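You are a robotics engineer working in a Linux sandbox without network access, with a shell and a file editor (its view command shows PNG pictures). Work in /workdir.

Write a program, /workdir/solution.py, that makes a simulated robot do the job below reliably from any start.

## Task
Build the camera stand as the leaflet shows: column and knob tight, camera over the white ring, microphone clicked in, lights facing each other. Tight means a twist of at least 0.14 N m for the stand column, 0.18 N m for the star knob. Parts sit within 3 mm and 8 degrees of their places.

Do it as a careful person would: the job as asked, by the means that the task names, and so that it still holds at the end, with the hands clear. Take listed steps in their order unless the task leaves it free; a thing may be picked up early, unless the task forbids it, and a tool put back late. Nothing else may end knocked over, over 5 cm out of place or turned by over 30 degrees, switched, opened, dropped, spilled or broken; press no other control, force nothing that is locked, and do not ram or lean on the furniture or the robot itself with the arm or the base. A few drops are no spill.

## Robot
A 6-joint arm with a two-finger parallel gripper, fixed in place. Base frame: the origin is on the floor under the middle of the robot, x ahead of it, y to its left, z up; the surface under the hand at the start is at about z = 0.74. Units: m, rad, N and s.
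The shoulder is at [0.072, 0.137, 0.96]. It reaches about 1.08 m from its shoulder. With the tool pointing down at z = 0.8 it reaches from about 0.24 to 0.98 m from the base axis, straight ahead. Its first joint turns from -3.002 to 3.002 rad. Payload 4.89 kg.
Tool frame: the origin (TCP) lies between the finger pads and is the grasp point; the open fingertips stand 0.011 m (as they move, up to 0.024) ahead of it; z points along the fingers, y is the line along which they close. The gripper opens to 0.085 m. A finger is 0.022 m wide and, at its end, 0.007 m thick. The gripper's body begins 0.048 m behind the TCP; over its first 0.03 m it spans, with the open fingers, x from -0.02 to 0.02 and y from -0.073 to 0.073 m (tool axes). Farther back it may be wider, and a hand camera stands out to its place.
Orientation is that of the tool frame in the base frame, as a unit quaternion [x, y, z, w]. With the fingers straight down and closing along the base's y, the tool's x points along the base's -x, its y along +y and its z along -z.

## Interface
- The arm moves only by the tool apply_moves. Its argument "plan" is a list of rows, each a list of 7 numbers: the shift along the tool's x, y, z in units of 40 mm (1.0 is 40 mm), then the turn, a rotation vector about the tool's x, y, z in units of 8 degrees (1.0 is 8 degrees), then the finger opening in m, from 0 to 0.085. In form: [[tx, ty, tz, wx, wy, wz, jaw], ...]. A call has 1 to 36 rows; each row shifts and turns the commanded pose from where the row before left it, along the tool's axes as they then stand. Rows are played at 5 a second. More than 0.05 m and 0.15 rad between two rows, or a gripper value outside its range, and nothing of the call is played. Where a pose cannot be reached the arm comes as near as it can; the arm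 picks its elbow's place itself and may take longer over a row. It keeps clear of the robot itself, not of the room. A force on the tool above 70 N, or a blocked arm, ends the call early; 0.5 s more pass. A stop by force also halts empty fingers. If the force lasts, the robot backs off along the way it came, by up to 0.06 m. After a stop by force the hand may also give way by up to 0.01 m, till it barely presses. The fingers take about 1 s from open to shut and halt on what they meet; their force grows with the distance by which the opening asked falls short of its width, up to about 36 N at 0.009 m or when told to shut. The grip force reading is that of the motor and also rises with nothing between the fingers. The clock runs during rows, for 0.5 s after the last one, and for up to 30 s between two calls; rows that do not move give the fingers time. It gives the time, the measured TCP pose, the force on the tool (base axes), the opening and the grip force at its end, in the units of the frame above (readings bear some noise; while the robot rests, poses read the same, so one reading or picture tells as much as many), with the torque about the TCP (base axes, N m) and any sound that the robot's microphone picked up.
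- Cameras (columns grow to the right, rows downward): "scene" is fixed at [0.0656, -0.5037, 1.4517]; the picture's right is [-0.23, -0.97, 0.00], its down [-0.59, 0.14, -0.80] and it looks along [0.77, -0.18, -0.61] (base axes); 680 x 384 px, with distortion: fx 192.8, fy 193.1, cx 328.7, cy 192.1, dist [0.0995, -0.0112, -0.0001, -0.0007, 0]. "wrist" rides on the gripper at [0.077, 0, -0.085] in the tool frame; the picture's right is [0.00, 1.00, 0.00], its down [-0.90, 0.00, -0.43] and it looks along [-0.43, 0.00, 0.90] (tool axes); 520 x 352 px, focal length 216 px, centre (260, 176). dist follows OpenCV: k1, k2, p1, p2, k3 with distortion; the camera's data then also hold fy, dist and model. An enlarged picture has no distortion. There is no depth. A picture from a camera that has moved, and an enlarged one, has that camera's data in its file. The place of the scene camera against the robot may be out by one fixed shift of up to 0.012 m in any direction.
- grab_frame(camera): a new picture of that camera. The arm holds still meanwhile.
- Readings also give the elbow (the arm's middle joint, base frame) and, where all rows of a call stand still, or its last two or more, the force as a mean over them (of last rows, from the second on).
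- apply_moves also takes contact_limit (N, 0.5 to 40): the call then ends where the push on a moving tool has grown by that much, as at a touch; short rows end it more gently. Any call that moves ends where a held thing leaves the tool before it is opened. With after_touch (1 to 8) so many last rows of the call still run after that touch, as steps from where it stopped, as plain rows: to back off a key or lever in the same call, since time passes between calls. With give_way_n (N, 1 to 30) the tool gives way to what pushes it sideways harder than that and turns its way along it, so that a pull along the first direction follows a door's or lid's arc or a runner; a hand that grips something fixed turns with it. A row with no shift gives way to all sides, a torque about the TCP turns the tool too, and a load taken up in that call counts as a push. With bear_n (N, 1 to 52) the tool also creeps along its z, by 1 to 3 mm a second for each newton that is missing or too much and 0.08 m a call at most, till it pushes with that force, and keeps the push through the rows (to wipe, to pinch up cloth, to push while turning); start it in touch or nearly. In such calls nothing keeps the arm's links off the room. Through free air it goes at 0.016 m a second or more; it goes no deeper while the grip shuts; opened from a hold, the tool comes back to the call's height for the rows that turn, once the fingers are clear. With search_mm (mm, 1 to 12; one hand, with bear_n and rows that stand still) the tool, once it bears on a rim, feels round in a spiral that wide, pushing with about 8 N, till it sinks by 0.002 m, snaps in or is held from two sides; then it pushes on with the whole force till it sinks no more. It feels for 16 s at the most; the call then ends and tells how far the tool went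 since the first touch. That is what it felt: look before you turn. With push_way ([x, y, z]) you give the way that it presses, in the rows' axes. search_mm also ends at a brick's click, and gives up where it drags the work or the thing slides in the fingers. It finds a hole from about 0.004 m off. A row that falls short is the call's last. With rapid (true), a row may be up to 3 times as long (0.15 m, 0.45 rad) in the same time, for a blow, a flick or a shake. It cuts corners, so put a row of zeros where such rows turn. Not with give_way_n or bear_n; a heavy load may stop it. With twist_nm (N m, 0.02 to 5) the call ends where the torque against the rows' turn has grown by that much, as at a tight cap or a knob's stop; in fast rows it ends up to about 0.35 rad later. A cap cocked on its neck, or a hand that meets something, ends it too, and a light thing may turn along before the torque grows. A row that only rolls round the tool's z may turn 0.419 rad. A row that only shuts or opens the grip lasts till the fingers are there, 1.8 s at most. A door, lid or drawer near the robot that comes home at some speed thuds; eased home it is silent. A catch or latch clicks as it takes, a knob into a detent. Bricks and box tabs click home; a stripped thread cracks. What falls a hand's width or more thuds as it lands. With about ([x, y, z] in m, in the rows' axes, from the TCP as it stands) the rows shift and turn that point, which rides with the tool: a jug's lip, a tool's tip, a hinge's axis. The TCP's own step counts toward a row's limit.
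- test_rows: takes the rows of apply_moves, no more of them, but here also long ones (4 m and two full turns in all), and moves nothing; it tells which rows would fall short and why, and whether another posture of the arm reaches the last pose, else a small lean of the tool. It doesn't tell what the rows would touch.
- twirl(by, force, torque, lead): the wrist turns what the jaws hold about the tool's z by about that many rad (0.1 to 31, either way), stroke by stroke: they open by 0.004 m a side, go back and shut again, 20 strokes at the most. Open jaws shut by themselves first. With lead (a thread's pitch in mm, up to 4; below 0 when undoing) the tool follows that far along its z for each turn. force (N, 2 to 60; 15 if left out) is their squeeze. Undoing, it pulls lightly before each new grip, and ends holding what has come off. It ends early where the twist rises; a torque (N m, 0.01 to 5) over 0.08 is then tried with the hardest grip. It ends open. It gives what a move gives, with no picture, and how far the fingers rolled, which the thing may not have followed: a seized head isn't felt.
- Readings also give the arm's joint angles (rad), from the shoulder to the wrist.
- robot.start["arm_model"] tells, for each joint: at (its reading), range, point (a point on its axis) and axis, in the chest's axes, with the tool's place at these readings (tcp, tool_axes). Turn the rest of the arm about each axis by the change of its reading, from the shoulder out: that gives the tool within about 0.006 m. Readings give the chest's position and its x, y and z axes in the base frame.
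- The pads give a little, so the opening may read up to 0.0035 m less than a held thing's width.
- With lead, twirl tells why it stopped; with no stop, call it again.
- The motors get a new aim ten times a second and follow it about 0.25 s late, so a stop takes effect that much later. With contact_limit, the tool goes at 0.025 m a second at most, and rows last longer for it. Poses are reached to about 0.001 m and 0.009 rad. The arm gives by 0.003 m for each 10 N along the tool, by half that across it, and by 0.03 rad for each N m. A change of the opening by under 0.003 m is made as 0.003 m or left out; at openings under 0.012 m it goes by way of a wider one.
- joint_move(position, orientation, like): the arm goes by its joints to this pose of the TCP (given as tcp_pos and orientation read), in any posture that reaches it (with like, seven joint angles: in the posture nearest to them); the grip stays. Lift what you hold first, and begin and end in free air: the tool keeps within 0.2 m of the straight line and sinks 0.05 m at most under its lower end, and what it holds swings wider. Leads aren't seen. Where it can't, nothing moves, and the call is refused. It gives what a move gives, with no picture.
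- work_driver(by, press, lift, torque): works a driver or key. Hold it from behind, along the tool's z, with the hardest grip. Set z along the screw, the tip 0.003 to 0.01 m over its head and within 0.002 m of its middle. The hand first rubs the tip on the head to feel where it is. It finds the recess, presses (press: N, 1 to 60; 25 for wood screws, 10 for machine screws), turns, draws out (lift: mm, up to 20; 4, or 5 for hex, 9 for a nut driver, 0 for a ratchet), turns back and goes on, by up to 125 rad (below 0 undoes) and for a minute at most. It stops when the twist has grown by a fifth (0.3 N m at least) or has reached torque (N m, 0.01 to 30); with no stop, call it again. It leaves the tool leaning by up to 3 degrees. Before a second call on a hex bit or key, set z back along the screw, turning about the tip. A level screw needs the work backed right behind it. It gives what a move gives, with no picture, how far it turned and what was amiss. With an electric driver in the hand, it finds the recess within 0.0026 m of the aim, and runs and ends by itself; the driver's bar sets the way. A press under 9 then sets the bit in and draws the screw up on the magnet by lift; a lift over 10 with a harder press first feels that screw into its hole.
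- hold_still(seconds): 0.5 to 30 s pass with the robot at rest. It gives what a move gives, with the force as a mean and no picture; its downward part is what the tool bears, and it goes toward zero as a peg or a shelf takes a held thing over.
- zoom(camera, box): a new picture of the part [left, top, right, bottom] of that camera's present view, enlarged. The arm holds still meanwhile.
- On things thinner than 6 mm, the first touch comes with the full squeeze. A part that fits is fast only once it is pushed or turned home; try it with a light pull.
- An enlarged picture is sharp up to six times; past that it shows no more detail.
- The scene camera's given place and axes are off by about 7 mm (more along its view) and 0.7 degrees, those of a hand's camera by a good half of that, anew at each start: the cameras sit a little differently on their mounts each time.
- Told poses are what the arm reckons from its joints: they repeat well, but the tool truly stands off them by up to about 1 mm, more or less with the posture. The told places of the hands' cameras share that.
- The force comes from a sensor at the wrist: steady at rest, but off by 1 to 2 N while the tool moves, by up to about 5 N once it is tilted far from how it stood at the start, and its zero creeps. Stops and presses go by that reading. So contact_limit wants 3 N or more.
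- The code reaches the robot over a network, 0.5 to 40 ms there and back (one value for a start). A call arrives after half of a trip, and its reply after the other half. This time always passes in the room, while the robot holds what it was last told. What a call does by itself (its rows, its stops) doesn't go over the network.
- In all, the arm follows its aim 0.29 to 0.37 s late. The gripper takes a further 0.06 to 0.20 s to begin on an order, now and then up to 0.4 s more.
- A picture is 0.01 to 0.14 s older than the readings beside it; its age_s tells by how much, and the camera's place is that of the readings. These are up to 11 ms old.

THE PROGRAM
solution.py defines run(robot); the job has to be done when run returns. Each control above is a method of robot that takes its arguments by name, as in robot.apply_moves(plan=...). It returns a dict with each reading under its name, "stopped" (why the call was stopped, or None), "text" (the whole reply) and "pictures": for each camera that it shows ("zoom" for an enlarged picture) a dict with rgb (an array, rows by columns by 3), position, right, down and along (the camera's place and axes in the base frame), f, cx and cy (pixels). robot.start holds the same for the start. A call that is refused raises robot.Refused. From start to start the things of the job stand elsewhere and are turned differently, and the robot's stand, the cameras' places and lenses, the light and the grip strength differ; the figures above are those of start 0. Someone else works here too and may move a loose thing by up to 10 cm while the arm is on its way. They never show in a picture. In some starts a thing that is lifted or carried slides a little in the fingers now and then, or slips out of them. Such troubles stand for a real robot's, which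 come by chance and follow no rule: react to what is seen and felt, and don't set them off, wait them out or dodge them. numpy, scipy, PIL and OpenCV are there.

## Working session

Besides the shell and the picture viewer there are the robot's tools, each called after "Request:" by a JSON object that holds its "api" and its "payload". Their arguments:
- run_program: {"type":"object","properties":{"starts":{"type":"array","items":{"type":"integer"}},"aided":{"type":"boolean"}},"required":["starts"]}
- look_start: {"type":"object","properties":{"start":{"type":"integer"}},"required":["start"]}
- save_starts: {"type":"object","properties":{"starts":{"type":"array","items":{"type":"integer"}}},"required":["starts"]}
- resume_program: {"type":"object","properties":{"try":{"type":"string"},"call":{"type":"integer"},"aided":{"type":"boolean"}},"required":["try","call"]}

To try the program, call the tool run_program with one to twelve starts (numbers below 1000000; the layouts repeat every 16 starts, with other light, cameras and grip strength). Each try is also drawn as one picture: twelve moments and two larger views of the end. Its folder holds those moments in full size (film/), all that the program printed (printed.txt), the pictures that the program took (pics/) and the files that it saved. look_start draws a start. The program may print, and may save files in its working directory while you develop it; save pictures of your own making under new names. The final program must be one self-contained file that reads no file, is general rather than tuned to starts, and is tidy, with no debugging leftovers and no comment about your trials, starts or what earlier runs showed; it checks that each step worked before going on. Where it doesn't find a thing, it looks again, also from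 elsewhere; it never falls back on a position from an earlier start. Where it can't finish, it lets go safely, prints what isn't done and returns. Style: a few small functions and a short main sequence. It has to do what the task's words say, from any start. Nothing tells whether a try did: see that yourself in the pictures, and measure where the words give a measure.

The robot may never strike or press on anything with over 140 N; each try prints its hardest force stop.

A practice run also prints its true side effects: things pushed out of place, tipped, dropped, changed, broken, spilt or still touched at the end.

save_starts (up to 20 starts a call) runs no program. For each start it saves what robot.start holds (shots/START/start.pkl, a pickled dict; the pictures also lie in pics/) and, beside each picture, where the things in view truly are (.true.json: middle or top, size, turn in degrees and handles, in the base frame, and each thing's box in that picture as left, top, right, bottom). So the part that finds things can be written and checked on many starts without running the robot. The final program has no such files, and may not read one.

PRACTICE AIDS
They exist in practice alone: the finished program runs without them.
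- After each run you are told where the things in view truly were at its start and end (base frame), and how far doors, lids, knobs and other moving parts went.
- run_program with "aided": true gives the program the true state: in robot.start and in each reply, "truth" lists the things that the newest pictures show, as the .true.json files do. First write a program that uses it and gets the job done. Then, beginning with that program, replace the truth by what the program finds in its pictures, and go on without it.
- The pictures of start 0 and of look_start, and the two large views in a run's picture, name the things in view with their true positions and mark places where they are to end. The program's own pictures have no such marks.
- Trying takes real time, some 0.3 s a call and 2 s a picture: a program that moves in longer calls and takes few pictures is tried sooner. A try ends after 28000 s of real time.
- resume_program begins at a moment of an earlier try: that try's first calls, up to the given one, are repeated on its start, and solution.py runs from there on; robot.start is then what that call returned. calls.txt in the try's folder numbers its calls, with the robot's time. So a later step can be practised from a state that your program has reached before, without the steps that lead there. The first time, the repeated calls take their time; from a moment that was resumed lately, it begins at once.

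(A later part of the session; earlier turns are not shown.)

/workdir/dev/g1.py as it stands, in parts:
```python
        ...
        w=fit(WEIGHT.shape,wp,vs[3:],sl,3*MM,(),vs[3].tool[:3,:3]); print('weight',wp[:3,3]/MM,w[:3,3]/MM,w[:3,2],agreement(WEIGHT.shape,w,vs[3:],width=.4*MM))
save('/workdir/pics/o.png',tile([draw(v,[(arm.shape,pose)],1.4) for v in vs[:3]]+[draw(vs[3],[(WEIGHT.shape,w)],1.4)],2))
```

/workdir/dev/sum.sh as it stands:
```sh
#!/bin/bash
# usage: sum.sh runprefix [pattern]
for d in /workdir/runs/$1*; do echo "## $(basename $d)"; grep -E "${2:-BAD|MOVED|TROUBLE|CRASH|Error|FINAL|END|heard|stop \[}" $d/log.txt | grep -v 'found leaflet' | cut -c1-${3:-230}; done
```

Request:
{"api": "run_program", "payload": {"starts": [17,19,20,21,23,24,25,26,27,28,30,31], "aided": true}}

```text
start 17: the program ran to its end; ended at 1149 s after 490 calls; force stops 0; side effects: none; picture: runs/024_start17/film.png
truly, at the start (base frame, m): camera stand base middle [0.58, -0.139, 0.76], turned -83.0 degrees; stop collar middle [0.796, 0.074, 0.748], turned 54.0 degrees; camera arm middle [0.624, -0.599, 0.763], turned 10.0 degrees; brass washer middle [0.661, 0.113, 0.752], turned -32.0 degrees; counterweight middle [0.47, -0.434, 0.759], turned 113.0 degrees; cube camera middle [0.801, -0.352, 0.764], turned 69.0 degrees; lamp post middle [0.728, 0.24, 0.798], turned -90.0 degrees; film light middle [0.674, 0.246, 0.776], turned 159.0 degrees; lamp post middle [0.728, 0.18, 0.798], turned -90.0 degrees; film light middle [0.525, 0.269, 0.776], turned -121.0 degrees; stand column middle [0.574, 0.163, 0.763], turned -3.0 degrees; star knob middle [0.526, -0.344, 0.763], turned -154.0 degrees; microphone middle [0.701, -0.388, 0.759],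 turned -177.0 degrees; white parts board middle [0.613, 0.16, 0.754], turned -90.0 degrees
truly, at the end (base frame, m): camera stand base middle [0.581, -0.139, 0.76], turned -83.0 degrees; stop collar middle [0.65, -0.131, 0.903], turned 47.0 degrees; camera arm middle [0.623, -0.135, 0.928], turned -82.0 degrees; brass washer middle [0.651, -0.131, 0.933], turned 34.0 degrees; counterweight middle [0.72, -0.122, 0.936], turned 166.0 degrees; cube camera middle [0.537, -0.147, 0.929], turned 7.0 degrees; lamp post middle [0.55, -0.259, 0.809], turned -83.0 degrees; film light middle [0.523, -0.031, 0.871], turned 6.0 degrees; lamp post middle [0.523, -0.03, 0.809], turned -84.0 degrees; film light middle [0.549, -0.258, 0.871], turned -174.0 degrees; stand column middle [0.65, -0.131, 0.857], turned 21.0 degrees; star knob middle [0.65, -0.131, 0.953], turned -150.0 degrees; microphone middle [0.591, -0.139, 0.958], turned 122.0 degrees
truly, parts that move: door lever turns from 0 (shut) to 40 (open) degrees: -0 at the start, -0 to -0 on the way, -0 at the end

start 19: the program ran to its end; ended at 1609 s after 545 calls; force stops 0; side effects: none; picture: runs/024_start19/film.png
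truly, at the start (base frame, m): camera stand base middle [0.576, -0.135, 0.76], turned -89.0 degrees; stop collar middle [0.67, 0.133, 0.756], turned 38.0 degrees; camera arm middle [0.616, -0.585, 0.762], turned 101.0 degrees; brass washer middle [0.788, 0.242, 0.749], turned -119.0 degrees; counterweight middle [0.553, -0.445, 0.759], turned -23.0 degrees; cube camera middle [0.726, -0.405, 0.77], turned 1.0 degrees; lamp post middle [0.728, 0.24, 0.798], turned -90.0 degrees; film light middle [0.674, 0.283, 0.776], turned -62.0 degrees; lamp post middle [0.728, 0.18, 0.798], turned -90.0 degrees; film light middle [0.523, 0.287, 0.776], turned 161.0 degrees; stand column middle [0.625, 0.215, 0.763], turned -28.0 degrees; star knob middle [0.537, -0.352, 0.763], turned -175.0 degrees; microphone middle [0.89, -0.358, 0.751], turned 178.0 degrees; cream parts board middle [0.613, -0.44, 0.75], turned -90.0 degrees
truly, at the end (base frame, m): camera stand base middle [0.577, -0.135, 0.76], turned -89.0 degrees; stop collar middle [0.647, -0.134, 0.903], turned 40.0 degrees; camera arm middle [0.62, -0.135, 0.928], turned -89.0 degrees; brass washer middle [0.647, -0.134, 0.933], turned -150.0 degrees; counterweight middle [0.717, -0.132, 0.936], turned 24.0 degrees; cube camera middle [0.533, -0.136, 0.929], turned 1.0 degrees; lamp post middle [0.728, 0.24, 0.798], turned -90.0 degrees; film light middle [0.674, 0.283, 0.776], turned -62.0 degrees; lamp post middle [0.728, 0.18, 0.798], turned -90.0 degrees; film light middle [0.523, 0.287, 0.776], turned 161.0 degrees; stand column middle [0.647, -0.134, 0.857], turned 46.0 degrees; star knob middle [0.647, -0.134, 0.953], turned 142.0 degrees; microphone middle [0.89, -0.358, 0.751], turned 178.0 degrees
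truly, parts that move: door lever turns from 0 (shut) to 40 (open) degrees: -0 at the start, -0 to -0 on the way, -0 at the end
Trouble: the microphone can't be gripped where it lies.
Trouble: the microphone can't be gripped where it lies.
Trouble: the microphone can't be gripped where it lies.
Trouble: the microphone can't be gripped where it lies.
Trouble: the microphone can't be gripped where it lies.
Trouble: the microphone can't be gripped where it lies.
Trouble: the microphone can't be gripped where it lies.
Trouble: the microphone can't be gripped where it lies.

start 20: the program ran to its end; ended at 1580 s after 654 calls; force stops 0; side effects: none; picture: runs/024_start20/film.png
truly, at the start (base frame, m): camera stand base middle [0.658, -0.238, 0.76], turned 93.0 degrees; stop collar middle [0.763, 0.048, 0.756], turned 101.0 degrees; camera arm middle [0.78, -0.63, 0.765], turned 148.0 degrees; brass washer middle [0.631, 0.181, 0.752], turned 165.0 degrees; counterweight middle [0.621, -0.633, 0.759], turned 47.0 degrees; cube camera middle [0.748, -0.48, 0.77], turned -90.0 degrees; lamp post middle [0.828, 0.14, 0.798], turned -90.0 degrees; film light middle [0.846, 0.022, 0.776], turned -180.0 degrees; lamp post middle [0.828, 0.08, 0.798], turned -90.0 degrees; film light middle [0.92, 0.221, 0.754], turned 120.0 degrees; stand column middle [0.748, 0.186, 0.763], turned 11.0 degrees; star knob middle [0.603, -0.443, 0.763], turned -23.0 degrees; microphone middle [0.866, -0.477, 0.759], turned -90.0 degrees; door lever middle [0.489, 0.572, 1.021], turned to -0.0 degrees (shut 0.0, open 40.0); door middle [0.2, 0.572, 0.999], turned to 0.0 degrees (shut 0.0, open 100.0); blue napkin middle [0.748, 0.383, 0.759], its own corners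 [[0.85, 0.435, 0.741], [0.793, 0.342, 0.741], [0.788, 0.327, 0.749], [0.673, 0.483, 0.743]], 25% lying open
truly, at the end (base frame, m): camera stand base middle [0.658, -0.237, 0.76], turned 93.0 degrees; stop collar middle [0.588, -0.24, 0.903], turned -170.0 degrees; camera arm middle [0.615, -0.239, 0.928], turned 93.0 degrees; brass washer middle [0.588, -0.241, 0.933], turned 143.0 degrees; counterweight middle [0.518, -0.244, 0.936], turned 79.0 degrees; cube camera middle [0.703, -0.234, 0.929], turned 3.0 degrees; lamp post middle [0.71, -0.349, 0.809], turned -87.0 degrees; film light middle [0.697, -0.12, 0.871], turned 3.0 degrees; lamp post middle [0.697, -0.12, 0.809], turned -87.0 degrees; film light middle [0.71, -0.349, 0.871], turned -177.0 degrees; stand column middle [0.588, -0.241, 0.857], turned -63.0 degrees; star knob middle [0.588, -0.241, 0.953], turned -33.0 degrees; microphone middle [0.648, -0.237, 0.958], turned -146.0 degrees
truly, parts that move: door lever turns from 0 (shut) to 40 (open) degrees: -0 at the start, -0 to -0 on the way, -0 at the end; door turns from 0 (shut) to 100 (open) degrees: 0 at the start, 0 to 0 on the way, 0 at the end
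Trouble: the arm was stopped on its way: stopped in row 7: the held thing left the tool; the commanded pose is now the measured one.
Trouble: the stop collar slipped out of the fingers.
Trouble: the arm was stopped on its way: stopped in row 4: the held thing left the tool; the commanded pose is now the measured one.
Trouble: the cube camera slipped out of the fingers.
Trouble: there is no clear way for the hand.

start 21: the program ran to its end; ended at 1197 s after 504 calls; force stops 0; side effects: none; picture: runs/024_start21/film.png
truly, at the start (base frame, m): camera stand base middle [0.655, -0.043, 0.76], turned -87.0 degrees; stop collar middle [0.719, 0.235, 0.756], turned -123.0 degrees; camera arm middle [0.665, -0.41, 0.765], turned -90.0 degrees; brass washer middle [0.664, 0.249, 0.752], turned -30.0 degrees; counterweight middle [0.623, -0.3, 0.759], turned 95.0 degrees; cube camera middle [0.7, -0.315, 0.77], turned -78.0 degrees; lamp post middle [0.792, 0.359, 0.798], turned -97.0 degrees; film light middle [0.818, 0.205, 0.776], turned -65.0 degrees; lamp post middle [0.785, 0.299, 0.798], turned -97.0 degrees; film light middle [0.721, 0.38, 0.776], turned 30.0 degrees; stand column middle [0.613, 0.274, 0.763], turned 133.0 degrees; star knob middle [0.554, -0.261, 0.763], turned 26.0 degrees; microphone middle [0.897, -0.205, 0.751], turned 35.0 degrees; white parts board middle [0.669, 0.293, 0.754], turned -97.0 degrees; blue napkin middle [0.698, 0.583, 0.759], its own corners [[0.8, 0.635, 0.741], [0.743, 0.542, 0.741], [0.738, 0.527, 0.749], [0.623, 0.683, 0.743]], 25% lying open
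truly, at the end (base frame, m): camera stand base middle [0.655, -0.043, 0.76], turned -87.0 degrees; stop collar middle [0.725, -0.038, 0.903], turned -125.0 degrees; camera arm middle [0.698, -0.04, 0.928], turned -87.0 degrees; brass washer middle [0.725, -0.039, 0.933], turned -36.0 degrees; counterweight middle [0.795, -0.035, 0.936], turned 126.0 degrees; cube camera middle [0.61, -0.044, 0.929], turned -87.0 degrees; lamp post middle [0.792, 0.359, 0.798], turned -97.0 degrees; film light middle [0.818, 0.205, 0.776], turned -65.0 degrees; lamp post middle [0.785, 0.299, 0.798], turned -97.0 degrees; film light middle [0.721, 0.38, 0.776], turned 30.0 degrees; stand column middle [0.725, -0.038, 0.857], turned -141.0 degrees; star knob middle [0.725, -0.038, 0.953], turned 31.0 degrees; microphone middle [0.665, -0.041, 0.959], turned 67.0 degrees
Trouble: the camera arm slipped out of the fingers.
Trouble: the microphone doesn't sit in the fingers as it should.
Trouble: the microphone doesn't sit in the fingers as it should.
Trouble: the microphone doesn't sit in its place.
Trouble: the microphone doesn't sit in the fingers as it should.
Trouble: the microphone doesn't sit in the fingers as it should.
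Trouble: the microphone doesn't sit in the fingers as it should.
Trouble: there is no place to put the microphone.
Trouble: the microphone doesn't sit in the fingers as it should.

start 23: the program ran to its end; ended at 1172 s after 496 calls; force stops 0; side effects: none; picture: runs/024_start23/film.png
truly, at the start (base frame, m): camera stand base middle [0.538, -0.186, 0.76], turned 95.0 degrees; stop collar middle [0.66, 0.04, 0.756], turned 136.0 degrees; camera arm middle [0.609, -0.594, 0.765], turned -156.0 degrees; brass washer middle [0.792, 0.151, 0.748], turned 48.0 degrees; counterweight middle [0.441, -0.463, 0.751], turned 167.0 degrees; cube camera middle [0.756, -0.456, 0.77], turned -27.0 degrees; lamp post middle [0.728, 0.19, 0.798], turned -90.0 degrees; film light middle [0.669, 0.166, 0.776], turned -141.0 degrees; lamp post middle [0.728, 0.13, 0.798], turned -90.0 degrees; film light middle [0.553, 0.2, 0.776], turned 171.0 degrees; stand column middle [0.768, 0.044, 0.763], turned 26.0 degrees; star knob middle [0.501, -0.398, 0.763], turned -55.0 degrees; microphone middle [0.781, -0.399, 0.759], turned -11.0 degrees; cream parts board middle [0.626, -0.487, 0.75], turned -89.0 degrees
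truly, at the end (base frame, m): camera stand base middle [0.538, -0.186, 0.76], turned 95.0 degrees; stop collar middle [0.468, -0.193, 0.903], turned 149.0 degrees; camera arm middle [0.496, -0.19, 0.928], turned 95.0 degrees; brass washer middle [0.468, -0.192, 0.933], turned 37.0 degrees; counterweight middle [0.398, -0.198, 0.936], turned -18.0 degrees; cube camera middle [0.582, -0.182, 0.929], turned 5.0 degrees; lamp post middle [0.572, -0.067, 0.809], turned -85.0 degrees; film light middle [0.572, -0.068, 0.871], turned 5.0 degrees; lamp post middle [0.594, -0.296, 0.809], turned -85.0 degrees; film light middle [0.594, -0.295, 0.871], turned -174.0 degrees; stand column middle [0.469, -0.192, 0.857], turned -7.0 degrees; star knob middle [0.469, -0.192, 0.953], turned -90.0 degrees; microphone middle [0.528, -0.187, 0.958], turned -4.0 degrees

start 24: the program ran to its end; ended at 1204 s after 528 calls; force stops 0; side effects: none; picture: runs/024_start24/film.png
truly, at the start (base frame, m): camera stand base middle [0.674, -0.252, 0.76], turned 12.0 degrees; stop collar middle [0.652, -0.017, 0.756], turned 88.0 degrees; camera arm middle [0.709, -0.687, 0.764], turned 55.0 degrees; brass washer middle [0.883, -0.018, 0.75], turned 137.0 degrees; counterweight middle [0.638, -0.441, 0.759], turned -95.0 degrees; cube camera middle [0.79, -0.492, 0.77], turned 166.0 degrees; lamp post middle [0.828, 0.14, 0.798], turned -90.0 degrees; film light middle [0.857, 0.207, 0.768], turned -170.0 degrees; lamp post middle [0.828, 0.08, 0.798], turned -90.0 degrees; film light middle [0.75, 0.174, 0.776], turned 48.0 degrees; stand column middle [0.679, 0.14, 0.763], turned 82.0 degrees; star knob middle [0.707, -0.537, 0.763], turned 174.0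 degrees; microphone middle [0.842, -0.542, 0.759], turned -23.0 degrees; white parts board middle [0.713, 0.06, 0.754], turned -90.0 degrees
truly, at the end (base frame, m): camera stand base middle [0.674, -0.252, 0.76], turned 12.0 degrees; stop collar middle [0.659, -0.184, 0.903], turned 110.0 degrees; camera arm middle [0.665, -0.21, 0.928], turned 12.0 degrees; brass washer middle [0.659, -0.183, 0.933], turned 124.0 degrees; counterweight middle [0.645, -0.115, 0.936], turned -131.0 degrees; cube camera middle [0.682, -0.297, 0.929], turned -168.0 degrees; lamp post middle [0.796, -0.272, 0.809], turned -168.0 degrees; film light middle [0.572, -0.321, 0.871], turned 102.0 degrees; lamp post middle [0.571, -0.321, 0.809], turned 12.0 degrees; film light middle [0.795, -0.272, 0.871], turned -78.0 degrees; stand column middle [0.659, -0.184, 0.858], turned 107.0 degrees; star knob middle [0.659, -0.184, 0.953], turned 117.0 degrees; microphone middle [0.671, -0.242, 0.958], turned -149.0 degrees

start 25: the program ran to its end; ended at 1470 s after 629 calls; force stops 0; side effects: none; picture: runs/024_start25/film.png
truly, at the start (base frame, m): camera stand base middle [0.559, -0.197, 0.76], turned -173.0 degrees; stop collar middle [0.475, 0.217, 0.756], turned -10.0 degrees; camera arm middle [0.581, -0.631, 0.764], turned 174.0 degrees; brass washer middle [0.722, 0.204, 0.752], turned -1.0 degrees; counterweight middle [0.481, -0.585, 0.759], turned 139.0 degrees; cube camera middle [0.741, -0.445, 0.762], turned -134.0 degrees; lamp post middle [0.681, 0.192, 0.798], turned -92.0 degrees; film light middle [0.614, 0.137, 0.776], turned -6.0 degrees; lamp post middle [0.679, 0.132, 0.798], turned -92.0 degrees; film light middle [0.528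, 0.32, 0.754], turned 172.0 degrees; stand column middle [0.704, 0.094, 0.763], turned 100.0 degrees; star knob middle [0.561, -0.407, 0.763], turned 21.0 degrees; microphone middle [0.69, -0.506, 0.759], turned 17.0 degrees; white parts board middle [0.563, 0.116, 0.754], turned -92.0 degrees; blue napkin middle [0.598, 0.433, 0.758], its own corners [[0.7, 0.484, 0.741], [0.643, 0.392, 0.741], [0.638, 0.376, 0.749], [0.523, 0.533, 0.743]], 25% lying open
truly, at the end (base frame, m): camera stand base middle [0.559, -0.197, 0.76], turned -173.0 degrees; stop collar middle [0.567, -0.267, 0.903], turned 2.0 degrees; camera arm middle [0.564, -0.24, 0.928], turned -174.0 degrees; brass washer middle [0.567, -0.267, 0.933], turned -33.0 degrees; counterweight middle [0.575, -0.337, 0.936], turned -170.0 degrees; cube camera middle [0.556, -0.153, 0.929], turned -84.0 degrees; lamp post middle [0.44, -0.166, 0.809], turned -83.0 degrees; film light middle [0.44, -0.166, 0.871], turned 97.0 degrees; lamp post middle [0.668, -0.139, 0.809], turned -173.0 degrees; film light middle [0.667, -0.139, 0.871], turned -83.0 degrees; stand column middle [0.567, -0.266, 0.858], turned 89.0 degrees; star knob middle [0.567, -0.266, 0.953], turned -114.0 degrees; microphone middle [0.561, -0.207, 0.958], turned 41.0 degrees
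truly, parts that move: door lever turns from 0 (shut) to 40 (open) degrees: -0 at the start, -0 to -0 on the way, -0 at the end
Trouble: the film light didn't go into its place.
Trouble: the film light didn't go into its place.
Trouble: the film light didn't go into its place.

start 26: the program ran to its end; ended at 1201 s after 493 calls; force stops 0; side effects: none; picture: runs/024_start26/film.png
truly, at the start (base frame, m): camera stand base middle [0.75, -0.139, 0.76], turned -93.0 degrees; stop collar middle [0.943, 0.181, 0.752], turned -139.0 degrees; camera arm middle [0.818, -0.575, 0.764], turned 89.0 degrees; brass washer middle [0.731, 0.116, 0.752], turned -118.0 degrees; counterweight middle [0.752, -0.435, 0.759], turned 111.0 degrees; cube camera middle [0.895, -0.439, 0.77], turned -10.0 degrees; lamp post middle [0.878, 0.24, 0.798], turned -90.0 degrees; film light middle [0.782, 0.27, 0.776], turned 28.0 degrees; lamp post middle [0.878, 0.18, 0.798], turned -90.0 degrees; film light middle [0.925, 0.277, 0.776], turned 112.0 degrees; stand column middle [0.665, 0.178, 0.763], turned 70.0 degrees; star knob middle [0.644, -0.386, 0.763], turned 140.0 degrees; microphone middle [0.817, -0.369, 0.759], turned 7.0 degrees
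truly, at the end (base frame, m): camera stand base middle [0.749, -0.14, 0.76], turned -93.0 degrees; stop collar middle [0.819, -0.144, 0.903], turned -146.0 degrees; camera arm middle [0.792, -0.142, 0.928], turned -94.0 degrees; brass washer middle [0.82, -0.144, 0.933], turned -118.0 degrees; counterweight middle [0.889, -0.149, 0.936], turned 137.0 degrees; cube camera middle [0.704, -0.136, 0.929], turned -4.0 degrees; lamp post middle [0.878, 0.24, 0.798], turned -90.0 degrees; film light middle [0.782, 0.27, 0.776], turned 28.0 degrees; lamp post middle [0.878, 0.18, 0.798], turned -90.0 degrees; film light middle [0.925, 0.277, 0.776], turned 112.0 degrees; stand column middle [0.819, -0.144, 0.857], turned -152.0 degrees; star knob middle [0.819, -0.144, 0.953], turned 142.0 degrees; microphone middle [0.995, -0.374, 0.751], turned 178.0 degrees
truly, parts that move: door lever turns from 0 (shut) to 40 (open) degrees: -0 at the start, -0 to -0 on the way, -0 at the end
Trouble: the microphone didn't go into its place.
Trouble: the microphone didn't go into its place.
Trouble: the microphone didn't go into its place.
Trouble: there is no place to put the microphone.
Trouble: the microphone didn't go into its place.
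Trouble: the microphone didn't go into its place.
Trouble: there is no place to put the microphone.
Trouble: the microphone didn't go into its place.

start 27: the program ran to its end; ended at 1543 s after 647 calls; force stops 0; side effects: none; picture: runs/024_start27/film.png
truly, at the start (base frame, m): camera stand base middle [0.695, -0.189, 0.76], turned -95.0 degrees; stop collar middle [0.694, 0.054, 0.756], turned -77.0 degrees; camera arm middle [0.737, -0.646, 0.763], turned 119.0 degrees; brass washer middle [0.688, 0.257, 0.744], turned -66.0 degrees; counterweight middle [0.677, -0.455, 0.759], turned 116.0 degrees; cube camera middle [0.807, -0.484, 0.77], turned 178.0 degrees; lamp post middle [0.828, 0.19, 0.798], turned -90.0 degrees; film light middle [0.864, 0.306, 0.767], turned 159.0 degrees; lamp post middle [0.828, 0.13, 0.798], turned -90.0 degrees; film light middle [0.655, 0.119, 0.776], turned -76.0 degrees; stand column middle [0.776, 0.191, 0.763], turned 70.0 degrees; star knob middle [0.709, -0.529, 0.763], turned 115.0 degrees; microphone middle [0.871, -0.493, 0.759], turned 146.0 degrees; white parts board middle [0.713, 0.11, 0.754], turned -90.0 degrees
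truly, at the end (base frame, m): camera stand base middle [0.695, -0.189, 0.76], turned -95.0 degrees; stop collar middle [0.765, -0.195, 0.903], turned -73.0 degrees; camera arm middle [0.738, -0.192, 0.928], turned -95.0 degrees; brass washer middle [0.765, -0.195, 0.933], turned -163.0 degrees; counterweight middle [0.834, -0.201, 0.936], turned 142.0 degrees; cube camera middle [0.65, -0.184, 0.929], turned 175.0 degrees; lamp post middle [0.659, -0.07, 0.809], turned -95.0 degrees; film light middle [0.659, -0.071, 0.871], turned -5.0 degrees; lamp post middle [0.641, -0.3, 0.809], turned -5.0 degrees; film light middle [0.64, -0.299, 0.871], turned 175.0 degrees; stand column middle [0.765, -0.195, 0.857], turned 50.0 degrees; star knob middle [0.765, -0.195, 0.953], turned 87.0 degrees; microphone middle [0.705, -0.189, 0.958], turned -121.0 degrees
Trouble: the arm was stopped on its way: stopped in row 6: the held thing left the tool; the commanded pose is now the measured one.
Trouble: the stand column slipped out of the fingers.
Trouble: the fingers missed the camera arm.

start 28: the program ran to its end; ended at 1565 s after 508 calls; force stops 0; side effects: none; picture: runs/024_start28/film.png
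truly, at the start (base frame, m): camera stand base middle [0.606, -0.073, 0.76], turned -169.0 degrees; stop collar middle [0.71, 0.304, 0.756], turned -91.0 degrees; camera arm middle [0.661, -0.525, 0.764], turned -117.0 degrees; brass washer middle [0.837, 0.231, 0.749], turned -65.0 degrees; counterweight middle [0.488, -0.392, 0.756], turned -67.0 degrees; cube camera middle [0.714, -0.298, 0.77], turned 84.0 degrees; lamp post middle [0.778, 0.29, 0.798], turned -90.0 degrees; film light middle [0.872, 0.279, 0.754], turned -94.0 degrees; lamp post middle [0.778, 0.23, 0.798], turned -90.0 degrees; film light middle [0.573, 0.215, 0.776], turned 47.0 degrees; stand column middle [0.681, 0.21, 0.763], turned -89.0 degrees; star knob middle [0.643, -0.367, 0.763], turned -121.0 degrees; microphone middle [0.881, -0.383, 0.751], turned 147.0 degrees; door lever middle [0.439, 0.722, 1.021], turned to -0.0 degrees (shut 0.0, open 40.0); white parts board middle [0.663, 0.21, 0.754], turned -90.0 degrees
truly, at the end (base frame, m): camera stand base middle [0.607, -0.073, 0.76], turned -169.0 degrees; stop collar middle [0.62, -0.142, 0.903], turned -122.0 degrees; camera arm middle [0.615, -0.115, 0.928], turned -170.0 degrees; brass washer middle [0.62, -0.142, 0.933], turned -72.0 degrees; counterweight middle [0.488, -0.392, 0.756], turned -67.0 degrees; cube camera middle [0.714, -0.298, 0.77], turned 84.0 degrees; lamp post middle [0.778, 0.29, 0.798], turned -90.0 degrees; film light middle [0.872, 0.279, 0.754], turned -94.0 degrees; lamp post middle [0.778, 0.23, 0.798], turned -90.0 degrees; film light middle [0.573, 0.215, 0.776], turned 47.0 degrees; stand column middle [0.62, -0.141, 0.857], turned 102.0 degrees; star knob middle [0.62, -0.141, 0.953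], turned -174.0 degrees; microphone middle [0.881, -0.383, 0.751], turned 147.0 degrees
truly, parts that move: door lever turns from 0 (shut) to 40 (open) degrees: -0 at the start, -0 to -0 on the way, -0 at the end
Trouble: the counterweight is not where it was.
Trouble: the fingers met something on the way to the counterweight.
Trouble: the counterweight can't be gripped where it lies.
Trouble: the counterweight can't be gripped where it lies.
Trouble: the counterweight can't be gripped where it lies.
Trouble: the counterweight can't be gripped where it lies.
Trouble: the counterweight can't be gripped where it lies.
Trouble: the counterweight can't be gripped where it lies.

start 30: the program ran to its end; ended at 815 s after 326 calls; force stops 0; side effects: none; picture: runs/024_start30/film.png
truly, at the start (base frame, m): camera stand base middle [0.599, -0.13, 0.76], turned -92.0 degrees; stop collar middle [0.787, 0.231, 0.753], turned -108.0 degrees; camera arm middle [0.67, -0.579, 0.764], turned 120.0 degrees; brass washer middle [0.648, 0.085, 0.752], turned -18.0 degrees; counterweight middle [0.486, -0.408, 0.759], turned -179.0 degrees; cube camera middle [0.725, -0.437, 0.77], turned -50.0 degrees; lamp post middle [0.728, 0.24, 0.798], turned -90.0 degrees; film light middle [0.669, 0.182, 0.776], turned 150.0 degrees; lamp post middle [0.728, 0.18, 0.798], turned -90.0 degrees; film light middle [0.584, 0.346, 0.754], turned -1.0 degrees; stand column middle [0.595, 0.114, 0.763], turned 173.0 degrees; star knob middle [0.587, -0.367, 0.763], turned -111.0 degrees; microphone middle [0.691, -0.366, 0.759], turned 69.0 degrees; white parts board middle [0.613, 0.16, 0.754], turned -90.0 degrees
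truly, at the end (base frame, m): camera stand base middle [0.598, -0.13, 0.76], turned -92.0 degrees; stop collar middle [0.668, -0.133, 0.903], turned -114.0 degrees; camera arm middle [0.64, -0.132, 0.927], turned -91.0 degrees; brass washer middle [0.668, -0.132, 0.934], turned 51.0 degrees; counterweight middle [0.486, -0.408, 0.759], turned -179.0 degrees; cube camera middle [0.725, -0.437, 0.77], turned -50.0 degrees; lamp post middle [0.728, 0.24, 0.798], turned -90.0 degrees; film light middle [0.669, 0.182, 0.776], turned 150.0 degrees; lamp post middle [0.728, 0.18, 0.798], turned -90.0 degrees; film light middle [0.584, 0.346, 0.754], turned -1.0 degrees; stand column middle [0.668, -0.132, 0.857], turned -146.0 degrees; star knob middle [0.604, -0.104, 0.774], turned -86.0 degrees; microphone middle [0.685, -0.363, 0.759], turned 158.0 degrees
Trouble: the brass washer slipped out of the fingers.
Trouble: the star knob is not where it was.
Trouble: there is no clear way for the hand.
Trouble: there is no clear way for the hand.
Trouble: there is no clear way for the hand.
Trouble: there is no clear way for the hand.
Trouble: there is no clear way for the hand.
Trouble: there is no clear way for the hand.
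Trouble: there is no clear way for the hand.

start 31: the program ran to its end; ended at 1279 s after 566 calls; force stops 0; side effects: none; picture: runs/024_start31/film.png
truly, at the start (base frame, m): camera stand base middle [0.654, -0.064, 0.76], turned 178.0 degrees; stop collar middle [0.737, 0.357, 0.748], turned 63.0 degrees; camera arm middle [0.766, -0.517, 0.765], turned -64.0 degrees; brass washer middle [0.879, 0.29, 0.75], turned 28.0 degrees; counterweight middle [0.565, -0.396, 0.759], turned 173.0 degrees; cube camera middle [0.764, -0.292, 0.77], turned -42.0 degrees; lamp post middle [0.823, 0.288, 0.798], turned -90.0 degrees; film light middle [0.716, 0.191, 0.776], turned 165.0 degrees; lamp post middle [0.823, 0.228, 0.798], turned -90.0 degrees; film light middle [0.71, 0.286, 0.776], turned 74.0 degrees; stand column middle [0.928, 0.383, 0.755], turned -65.0 degrees; star knob middle [0.698, -0.347, 0.763], turned -1.0 degrees; microphone middle [0.825, -0.399, 0.759], turned -120.0 degrees; white parts board middle [0.708, 0.208, 0.754], turned -90.0 degrees
truly, at the end (base frame, m): camera stand base middle [0.655, -0.064, 0.76], turned 178.0 degrees; stop collar middle [0.652, -0.134, 0.903], turned 155.0 degrees; camera arm middle [0.653, -0.107, 0.928], turned 178.0 degrees; brass washer middle [0.652, -0.134, 0.933], turned 62.0 degrees; counterweight middle [0.649, -0.204, 0.936], turned -128.0 degrees; cube camera middle [0.657, -0.019, 0.929], turned -2.0 degrees; lamp post middle [0.542, -0.015, 0.809], turned -92.0 degrees; film light middle [0.771, -0.023, 0.871], turned -93.0 degrees; lamp post middle [0.771, -0.023, 0.809], turned 178.0 degrees; film light middle [0.542, -0.015, 0.871], turned 88.0 degrees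; stand column middle [0.652, -0.134, 0.857], turned 18.0 degrees; star knob middle [0.652, -0.134, 0.953], turned -6.0 degrees; microphone middle [0.655, -0.074, 0.958], turned -37.0 degrees
Trouble: the microphone doesn't sit in its place.
```

```bash
cd /workdir; dev/sum.sh 024 'BAD|MOVED|TROUBLE|CRASH|Error|FINAL|END' 200; cat /tmp/a.txt
```

```text
## 024_start17
[490 1149s] FINAL column 1.3, collar 1.2, arm 1.0, washer 0.6, knob 1.2, counterweight 0.9, camera 1.8, microphone 0.8, post 1.2, post 1.2 y-1, light 2.1 y-1, light 0.9 y-1
[490 1149s] END 167 s cpu
## 024_start19
[318 888s] TROUBLE the microphone can't be gripped where it lies
[349 986s] TROUBLE the microphone can't be gripped where it lies
[381 1088s] TROUBLE the microphone can't be gripped where it lies
[413 1190s] TROUBLE the microphone can't be gripped where it lies
[445 1292s] TROUBLE the microphone can't be gripped where it lies
[477 1394s] TROUBLE the microphone can't be gripped where it lies
[509 1496s] TROUBLE the microphone can't be gripped where it lies
[541 1598s] TROUBLE the microphone can't be gripped where it lies
[541 1598s] CRASH Traceback (most recent call last):
[545 1609s] FINAL column 1.1, collar 1.0, arm 1.3, washer 1.1, knob 1.0, counterweight 0.6, camera 0.7, microphone 429.4 dz-207.0 t90 FAIL, post 471.9 dz-10.5 y-1 FAIL, post 281.9 dz-10.5 y-1 FAIL, li
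[545 1609s] END 473 s cpu
## 024_start20
[121 388s] TROUBLE the arm was stopped on its way: stopped in row 7: the held thing left the tool; the commanded pose is now the measured one
[122 391s] TROUBLE the stop collar slipped out of the fingers
[198 570s]    MOVED microphone [0.859, -0.477, 0.759] -179.0 91
[375 1055s] TROUBLE the arm was stopped on its way: stopped in row 4: the held thing left the tool; the commanded pose is now the measured one
[376 1057s] TROUBLE the cube camera slipped out of the fingers
[636 1549s] TROUBLE there is no clear way for the hand
[654 1580s] FINAL column 2.1, collar 1.8, arm 2.3, washer 2.1, knob 2.0, counterweight 1.9, camera 1.6, microphone 1.7, post 1.9, post 0.7, light 1.8, light 1.0
[654 1580s] END 329 s cpu
## 024_start21
[151 427s] TROUBLE the camera arm slipped out of the fingers
[177 485s] found star knob 0.54 err [ 0.1 -0.3  0.1] tilt 8v0 BAD [0.16]
[398 1048s] TROUBLE the microphone doesn't sit in the fingers as it should
[411 1065s] TROUBLE the microphone doesn't sit in the fingers as it should
[437 1105s] inspect microphone 0.43 err [ 2.   3.  -2.1] tilt 5v0 BAD [ 2.2  2.9 -2.8]
[437 1105s] TROUBLE the microphone doesn't sit in its place
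[461 1139s] TROUBLE the microphone doesn't sit in the fingers as it should
[473 1153s] held microphone 0.34 err [0.7 1.1 2.7] tilt 10v1 BAD 5 [0.31 0.25] [ 0.6  0.6 -2.5] [  0.2 -10.2   0. ]
[473 1153s] TROUBLE the microphone doesn't sit in the fingers as it should
[485 1167s] TROUBLE the microphone doesn't sit in the fingers as it should
[485 1167s] TROUBLE there is no place to put the microphone
[497 1182s] TROUBLE the microphone doesn't sit in the fingers as it should
[497 1182s] CRASH Traceback (most recent call last):
[504 1197s] FINAL column 0.6, collar 0.3, arm 0.5, washer 1.2, knob 0.3, counterweight 1.0, camera 0.7, microphone 1.1, post 488.3 dz-10.5 y-10 FAIL, post 291.9 dz-10.5 y-10 FAIL, light 426.3 dz-95.5 
[504 1197s] END 243 s cpu
## 024_start23
[496 1172s] FINAL column 2.2, collar 0.9, arm 1.6, washer 1.4, knob 2.2, counterweight 1.8, camera 0.4, microphone 1.2, post 1.6, post 1.7, light 1.4, light 1.8
[496 1172s] END 172 s cpu
## 024_start24
[151 420s]    MOVED microphone [0.84, -0.548, 0.759] -110.0 91
[528 1204s] FINAL column 0.9, collar 0.7, arm 1.5, washer 1.6, knob 0.7, counterweight 1.7, camera 0.6, microphone 1.0, post 1.3, post 1.0, light 1.1, light 1.3
[528 1204s] END 180 s cpu
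## 024_start25
[170 479s]    MOVED microphone [0.693, -0.512, 0.759] -66.0 91
[531 1285s] TROUBLE the film light didn't go into its place
[554 1335s] TROUBLE the film light didn't go into its place
[577 1385s] TROUBLE the film light didn't go into its place
[629 1470s] FINAL column 1.1, collar 1.0, arm 1.1, washer 1.1, knob 0.9, counterweight 1.5, camera 1.8, microphone 0.2, post 0.6, post 0.8, light 1.1, light 1.0
[629 1470s] END 202 s cpu
## 024_start26
[147 424s]    MOVED microphone [0.818, -0.376, 0.759] -82.0 91
[386 998s] TROUBLE the microphone didn't go into its place
[406 1036s] TROUBLE the microphone didn't go into its place
[426 1072s] TROUBLE the microphone didn't go into its place
[426 1072s] TROUBLE there is no place to put the microphone
[446 1109s] TROUBLE the microphone didn't go into its place
[466 1146s] TROUBLE the microphone didn't go into its place
[466 1146s] TROUBLE there is no place to put the microphone
[486 1182s] TROUBLE the microphone didn't go into its place
[486 1182s] CRASH Traceback (most recent call last):
[493 1201s] FINAL column 1.0, collar 0.8, arm 0.3, washer 1.1, knob 0.8, counterweight 2.0, camera 1.2, microphone 391.3 dz-207.0 t91 FAIL, post 467.9 dz-10.5 y3 FAIL, post 262.6 dz-10.5 y3 FAIL, ligh
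[493 1201s] END 173 s cpu
## 024_start27
[56 157s] TROUBLE the arm was stopped on its way: stopped in row 6: the held thing left the tool; the commanded pose is now the measured one
[57 162s] TROUBLE the stand column slipped out of the fingers
[215 611s] TROUBLE the fingers missed the camera arm
[217 618s]    MOVED microphone [0.868, -0.498, 0.759] -125.0 91
[647 1543s] FINAL column 2.2, collar 2.1, arm 2.2, washer 2.2, knob 2.1, counterweight 1.7, camera 1.3, microphone 1.5, post 2.3, post 1.0, light 1.3, light 1.2
[647 1543s] END 349 s cpu
## 024_start28
[43 102s] found microphone 0.28 err [ 0.8 -2.2 -5. ] tilt 90v91 BAD []
[43 102s] found counterweight 0.45 err [533.1 221.8   2.7] tilt 15v22 BAD [0.37]
[43 102s] found lamp post 0.34 err [ 2.  -3.8  2.5] tilt 4v0 yaw -1.3 BAD [0.33]
[43 102s] found lamp post 0.33 err [ 0.3 -4.  -0.3] tilt 3v0 yaw 2.0 BAD [0.37]
[273 814s]    MOVED camera stand leaflet [1.067, -0.225, 0.873] -98.0 0
[277 817s]    MOVED camera stand leaflet [1.076, -0.231, 0.873] -98.0 0
[277 817s] inspect counterweight 0.33 err [531.3 223.2   3.2] tilt 17v22 BAD [-1.8  1.3  0.5]
[277 817s] TROUBLE the counterweight is not where it was
[303 876s] found microphone 0.28 err [-1.  -1.5 -1.5] tilt 100v91 BAD [0.06]
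[303 876s] found counterweight 0.43 err [550.1 216.    6.9] tilt 13v22 BAD [0.37]
[303 876s] found lamp post 0.33 err [-0.6 -3.5  4.1] tilt 0v0 yaw -0.3 BAD [0.33]
[313 924s]    MOVED camera stand leaflet [1.106, -0.24, 0.873] -92.0 0
[315 926s] inspect counterweight 0.42 err [551.2 213.4   4.6] tilt 28v22 BAD [ 1.1 -2.6 -2.3]
[318 932s] TROUBLE the fingers met something on the way to the counterweight
[344 990s] found counterweight 0.44 err [611.  199.7  -4.2] tilt 14v22 BAD [0.4]
[344 990s] found lamp post 0.35 err [ 0.7 -3.9  2.5] tilt 3v0 yaw 1.9 BAD [0.26]
[349 1030s] TROUBLE the counterweight can't be gripped where it lies
[375 1094s] found microphone 0.28 err [ 0.5 -2.2 -5.1] tilt 90v91 BAD [0.08]
[375 1094s] found counterweight 0.44 err [608.6 199.9  -2. ] tilt 16v22 BAD [0.37]
[375 1094s] found lamp post 0.35 err [-0.4 -3.9  2.3] tilt 2v0 yaw -2.1 BAD [0.34]
[380 1134s] TROUBLE the counterweight can't be gripped where it lies
[406 1199s] found microphone 0.29 err [ 0.1 -1.9 -3.7] tilt 90v91 BAD [0.08]
[406 1199s] found counterweight 0.46 err [607.  200.6  -0.8] tilt 15v22 BAD [0.37]
[406 1199s] found lamp post 0.33 err [-0.2 -3.7  4. ] tilt 0v0 yaw 0.3 BAD [0.36]
[411 1239s] TROUBLE the counterweight can't be gripped where it lies
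[437 1302s] found counterweight 0.45 err [605.7 200.9   0.1] tilt 15v22 BAD [0.37]
[437 1302s] found lamp post 0.34 err [ 0.5 -3.8  1.8] tilt 3v0 yaw 1.1 BAD [0.27]
[442 1341s] TROUBLE the counterweight can't be gripped where it lies
[468 1405s] found microphone 0.28 err [ 1.1 -2.1 -5.7] tilt 90v91 BAD [0.09]
[468 1405s] found counterweight 0.45 err [604.5 201.1   0.6] tilt 15v22 BAD [0.37]
[468 1405s] found lamp post 0.33 err [-0.7 -4.   2.4] tilt 2v0 yaw -2.9 BAD [0.33]
[468 1405s] found lamp post 0.33 err [ 0.1 -4.  -0.6] tilt 3v0 yaw 4.7 BAD [0.37]
[473 1445s] TROUBLE the counterweight can't be gripped where it lies
[499 1509s] found microphone 0.27 err [ 2.5 -1.1 -6.6] tilt 90v91 BAD [0.06]
[499 1509s] found counterweight 0.44 err [603.9 201.9   1. ] tilt 13v22 BAD [0.36]
[499 1509s] found lamp post 0.34 err [-0.4 -3.3  3.9] tilt 0v0 yaw 1.1 BAD [0.27]
[504 1548s] TROUBLE the counterweight can't be gripped where it lies
[504 1548s] CRASH Traceback (most recent call last):
[508 1565s] FINAL column 1.3, collar 0.2, arm 0.5 y-1, washer 0.5, knob 1.2, counterweight 294.1 dz-180.0 t22 FAIL, camera 333.2 dz-159.0 y-17 FAIL, microphone 455.0 dz-207.0 t91 FAIL, post 407.1 dz-1
[508 1565s] END 539 s cpu
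## 024_start30
[148 426s]    MOVED microphone [0.685, -0.363, 0.759] 158.0 91
[179 477s] TROUBLE the brass washer slipped out of the fingers
[264 656s] held star knob 0.4 err [ 4.4 -1.  -3.9] tilt 6v4 BAD 1 [0.33 0.4 ] [ 1.6 -0.7  1.6] [-0.1  5.6  0.1]
[275 672s] inspect star knob 0.09 err [ 56.5 -26.4 180.2] tilt 0v180 BAD [-7.4  3.2 -7.2]
[275 672s] TROUBLE the star knob is not where it was
[301 730s] found star knob 0.7 err [ -0.5  -0.2 -11.5] tilt 0v180 BAD [0.2]
[301 730s] found counterweight 0.62 err [ 0.5 -0.5 -4.1] tilt 3v0 BAD [0.42]
[313 780s] inspect star knob 0.65 err [ -0.7   0.  -12.5] tilt 0v180 BAD [-0.257  0.182 -0.995]
[317 790s] TROUBLE there is no clear way for the hand
[317 790s] TROUBLE there is no clear way for the hand
[317 790s] TROUBLE there is no clear way for the hand
[317 790s] TROUBLE there is no clear way for the hand
[317 790s] TROUBLE there is no clear way for the hand
[317 790s] TROUBLE there is no clear way for the hand
[317 790s] TROUBLE there is no clear way for the hand
[317 790s] CRASH Traceback (most recent call last):
[326 815s] FINAL column 1.1, collar 0.3, arm 1.3 dz-1.0 y1 t3, washer 1.1 t3, knob 192.4 dz-179.0 t180 FAIL, counterweight 411.4 dz-177.0 FAIL, camera 386.9 dz-159.0 y42 FAIL, microphone 315.2 dz-199.
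[326 815s] END 258 s cpu
## 024_start31
[153 441s]    MOVED microphone [0.83, -0.402, 0.759] -31.0 91
[381 999s] TROUBLE the microphone doesn't sit in its place
[566 1279s] FINAL column 1.7, collar 1.6, arm 2.0, washer 1.7, knob 1.6, counterweight 1.8, camera 1.3, microphone 1.3, post 1.8, post 1.5, light 2.0, light 1.1
[566 1279s] END 190 s cpu
0: colu(2.1) coll arm wash knob coun came micr(2.7>)(2.0) post post ligh ligh
2: colu(2.7) coll arm wash(8.6>)(3.2>)(3.2>)(3.2>)LOOPt45 knob coun came micr(2.2) post post ligh ligh
3: colu(1.8) coll arm wash knob coun came micr(2.3) post post ligh ligh
4: colu coll arm(1.9>)(0.4) wash knob coun came micr(2.7>)(1.9) post post ligh ligh(2.3>)(0.1)t14
5: colu(1.7) coll arm wash knob coun came micr(3.0>)(1.9)t13 post post ligh ligh
6: colu(1.8) coll arm wash knob coun came micr(2.9>)(1.8)t25 post post ligh ligh
7: colu(7.8>)(1.6)t37 coll arm wash knob coun came micr(2.3) post post ligh ligh
8: colu coll armTROUBLE[ 0.8  -0.72  0.76]t14 wash(4.4)t51 knob coun came micrTROUBLE[ 0.91 -0.61  0.76]t16 post post ligh ligh
9: colu coll arm wash knob coun came micr(1.9) post post ligh ligh(2.0)
10: colu(1.8) coll arm wash knob coun came micr(1.9) post post ligh(1.2>)(0.0)t24 ligh
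11: colu(5.3)t34 coll arm(2.4) washTROUBLE[0.69 0.16 0.74]t49 knob coun came micr(1.8) post post ligh ligh(2.0>)(1.6)t21
12: colu(1.7) coll arm washTROUBLE[0.74 0.26 0.75]t50 knob coun came micrTROUBLE[ 0.8  -0.33  0.75]t14 post post ligh ligh(2.3>)(0.1)t16
13: colu(1.6) coll arm wash knob coun came micr(1.8) post post ligh ligh
14: colu(1.6) coll arm wash knob coun came micr(1.8) post post ligh ligh(2.3>)(0.1)t18
15: coluTROUBLE[1.   0.36 0.75]t22 coll arm wash knob coun came micr(1.8) post post ligh ligh
```

```bash
cd /workdir; sed -n 1,19p runs/024_start28/log.txt | cut -c1-150; sed -n '/STATE 6/,/^\[318/p' runs/024_start28/log.txt | grep -v found | cut -c1-200; cat > dev/tl.py <<'E'
import sys,glob,cv2,numpy as np
# tl.py run cols scale i j k ...   (indices into the run's zoom pictures)
fs=sorted(glob.glob(f'/workdir/runs/{sys.argv[1]}/pics/*zoom.png'),key=lambda f:int(f.split('/')[-1].split('_')[0])); cols=int(sys.argv[2]); sc=float(sys.argv[3])
calls=[int(l.split()[0]) for l in open(f'/workdir/runs/{sys.argv[1]}/calls.txt') if l.split()[-1]=='zoom']
ims=[]
for a in sys.argv[4:]:
    i=int(a) if a[0]!='c' else int(np.argmin(np.abs(np.array(calls)-int(a[1:]))))
    im=cv2.resize(cv2.imread(fs[i]),None,fx=sc,fy=sc,interpolation=cv2.INTER_AREA if sc<1 else cv2.INTER_CUBIC); cv2.putText(im,f'{i} c{calls[i]}',(3,14),0,.5,(0,255,255),1); ims.append(im)
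while len(ims)%cols: ims.append(ims[0]*0)
cv2.imwrite('/workdir/pics/o.png',np.vstack([np.hstack(ims[i:i+cols]) for i in range(0,len(ims),cols)]))
E
python3 dev/tl.py 024_start28 3 1 11 12 13 14 18 19
```

```text
[17 43s] calibrated [ 0.606 -0.074  0.74 ] [0.607 0.561 0.654 0.679 0.676 0.667] [-2.9  1.4 -1.8 -0.5  0.4  0.2]
[43 102s] base base 0.53 err [-0.7 -0.6  0. ] tilt 0v0 yaw -0.2
[43 102s] found cream board 0.45 err [-1.8 -1.1  0. ] tilt 0v0 yaw -0.2 [0.34]
[43 102s] found white board 0.39 err [ 0.1 -2.1  0. ] tilt 0v0 yaw -0.3 [0.21]
[43 102s] found camera arm 0.54 err [-1.  -1.1 -2.4] tilt 9v7 yaw -0.2 [0.35]
[43 102s] found stand column 0.46 err [-0.4 -2.3 -0.4] tilt 90v89 [0.29]
[43 102s] found cube camera 0.33 err [-2.1 -1.6  0.6] tilt 0v0 yaw 0.0 [0.09]
[43 102s] found film light 0.45 err [ 0.  -1.2  2.3] tilt 0v0 yaw 4.2 [0.42]
[43 102s] found film light 0.41 err [-0.3 -2.7  1.5] tilt 90v90 [0.21]
[43 102s] found star knob 0.51 err [-2.  -1.3 -1. ] tilt 0v0 []
[43 102s] found microphone 0.28 err [ 0.8 -2.2 -5. ] tilt 90v91 BAD []
[43 102s] found stop collar 0.55 err [-0.1 -2.2  0.2] tilt 8v0 [0.13]
[43 102s] found brass washer 0.5 err [-1.1 -2.2  0.4] tilt 29v23 [0.12]
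[43 102s] found counterweight 0.45 err [533.1 221.8   2.7] tilt 15v22 BAD [0.37]
[43 102s] found lamp post 0.34 err [ 2.  -3.8  2.5] tilt 4v0 yaw -1.3 BAD [0.33]
[43 102s] found lamp post 0.33 err [ 0.3 -4.  -0.3] tilt 3v0 yaw 2.0 BAD [0.37]
[43 102s] ===== STATE 1 stand column
[44 133s] grip stand column 1.66 direct 1.66 lean 45 stop None
[52 149s] inspect stand column 0.6 err [ 0.5 -1.2 -0.3] tilt 90v89 [0.92  1.153 0.02 ]
[270 805s] ===== STATE 6 counterweight
[271 808s] grip counterweight 1.33 direct 1.33 lean 45 stop None
[273 814s]    MOVED camera stand leaflet [1.067, -0.225, 0.873] -98.0 0
[277 817s]    MOVED camera stand leaflet [1.076, -0.231, 0.873] -98.0 0
[277 817s] inspect counterweight 0.33 err [531.3 223.2   3.2] tilt 17v22 BAD [-1.8  1.3  0.5]
[277 817s] TROUBLE the counterweight is not where it was
[303 876s] base base 0.53 err [-0.7 -0.7  0. ] tilt 0v0 yaw 0.4
[307 912s] arm yaw camera arm 0.79 err [-0.6 -0.8 -0.3] tilt 1v0 yaw 0.3 -1.11
[308 915s] grip counterweight 1.57 direct 1.57 lean 45 stop None
[313 924s]    MOVED camera stand leaflet [1.106, -0.24, 0.873] -92.0 0
[315 926s] inspect counterweight 0.42 err [551.2 213.4   4.6] tilt 28v22 BAD [ 1.1 -2.6 -2.3]
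[315 926s] grip counterweight 2.2 direct 2.2 lean 60 stop None
[318 932s] TROUBLE the fingers met something on the way to the counterweight
```

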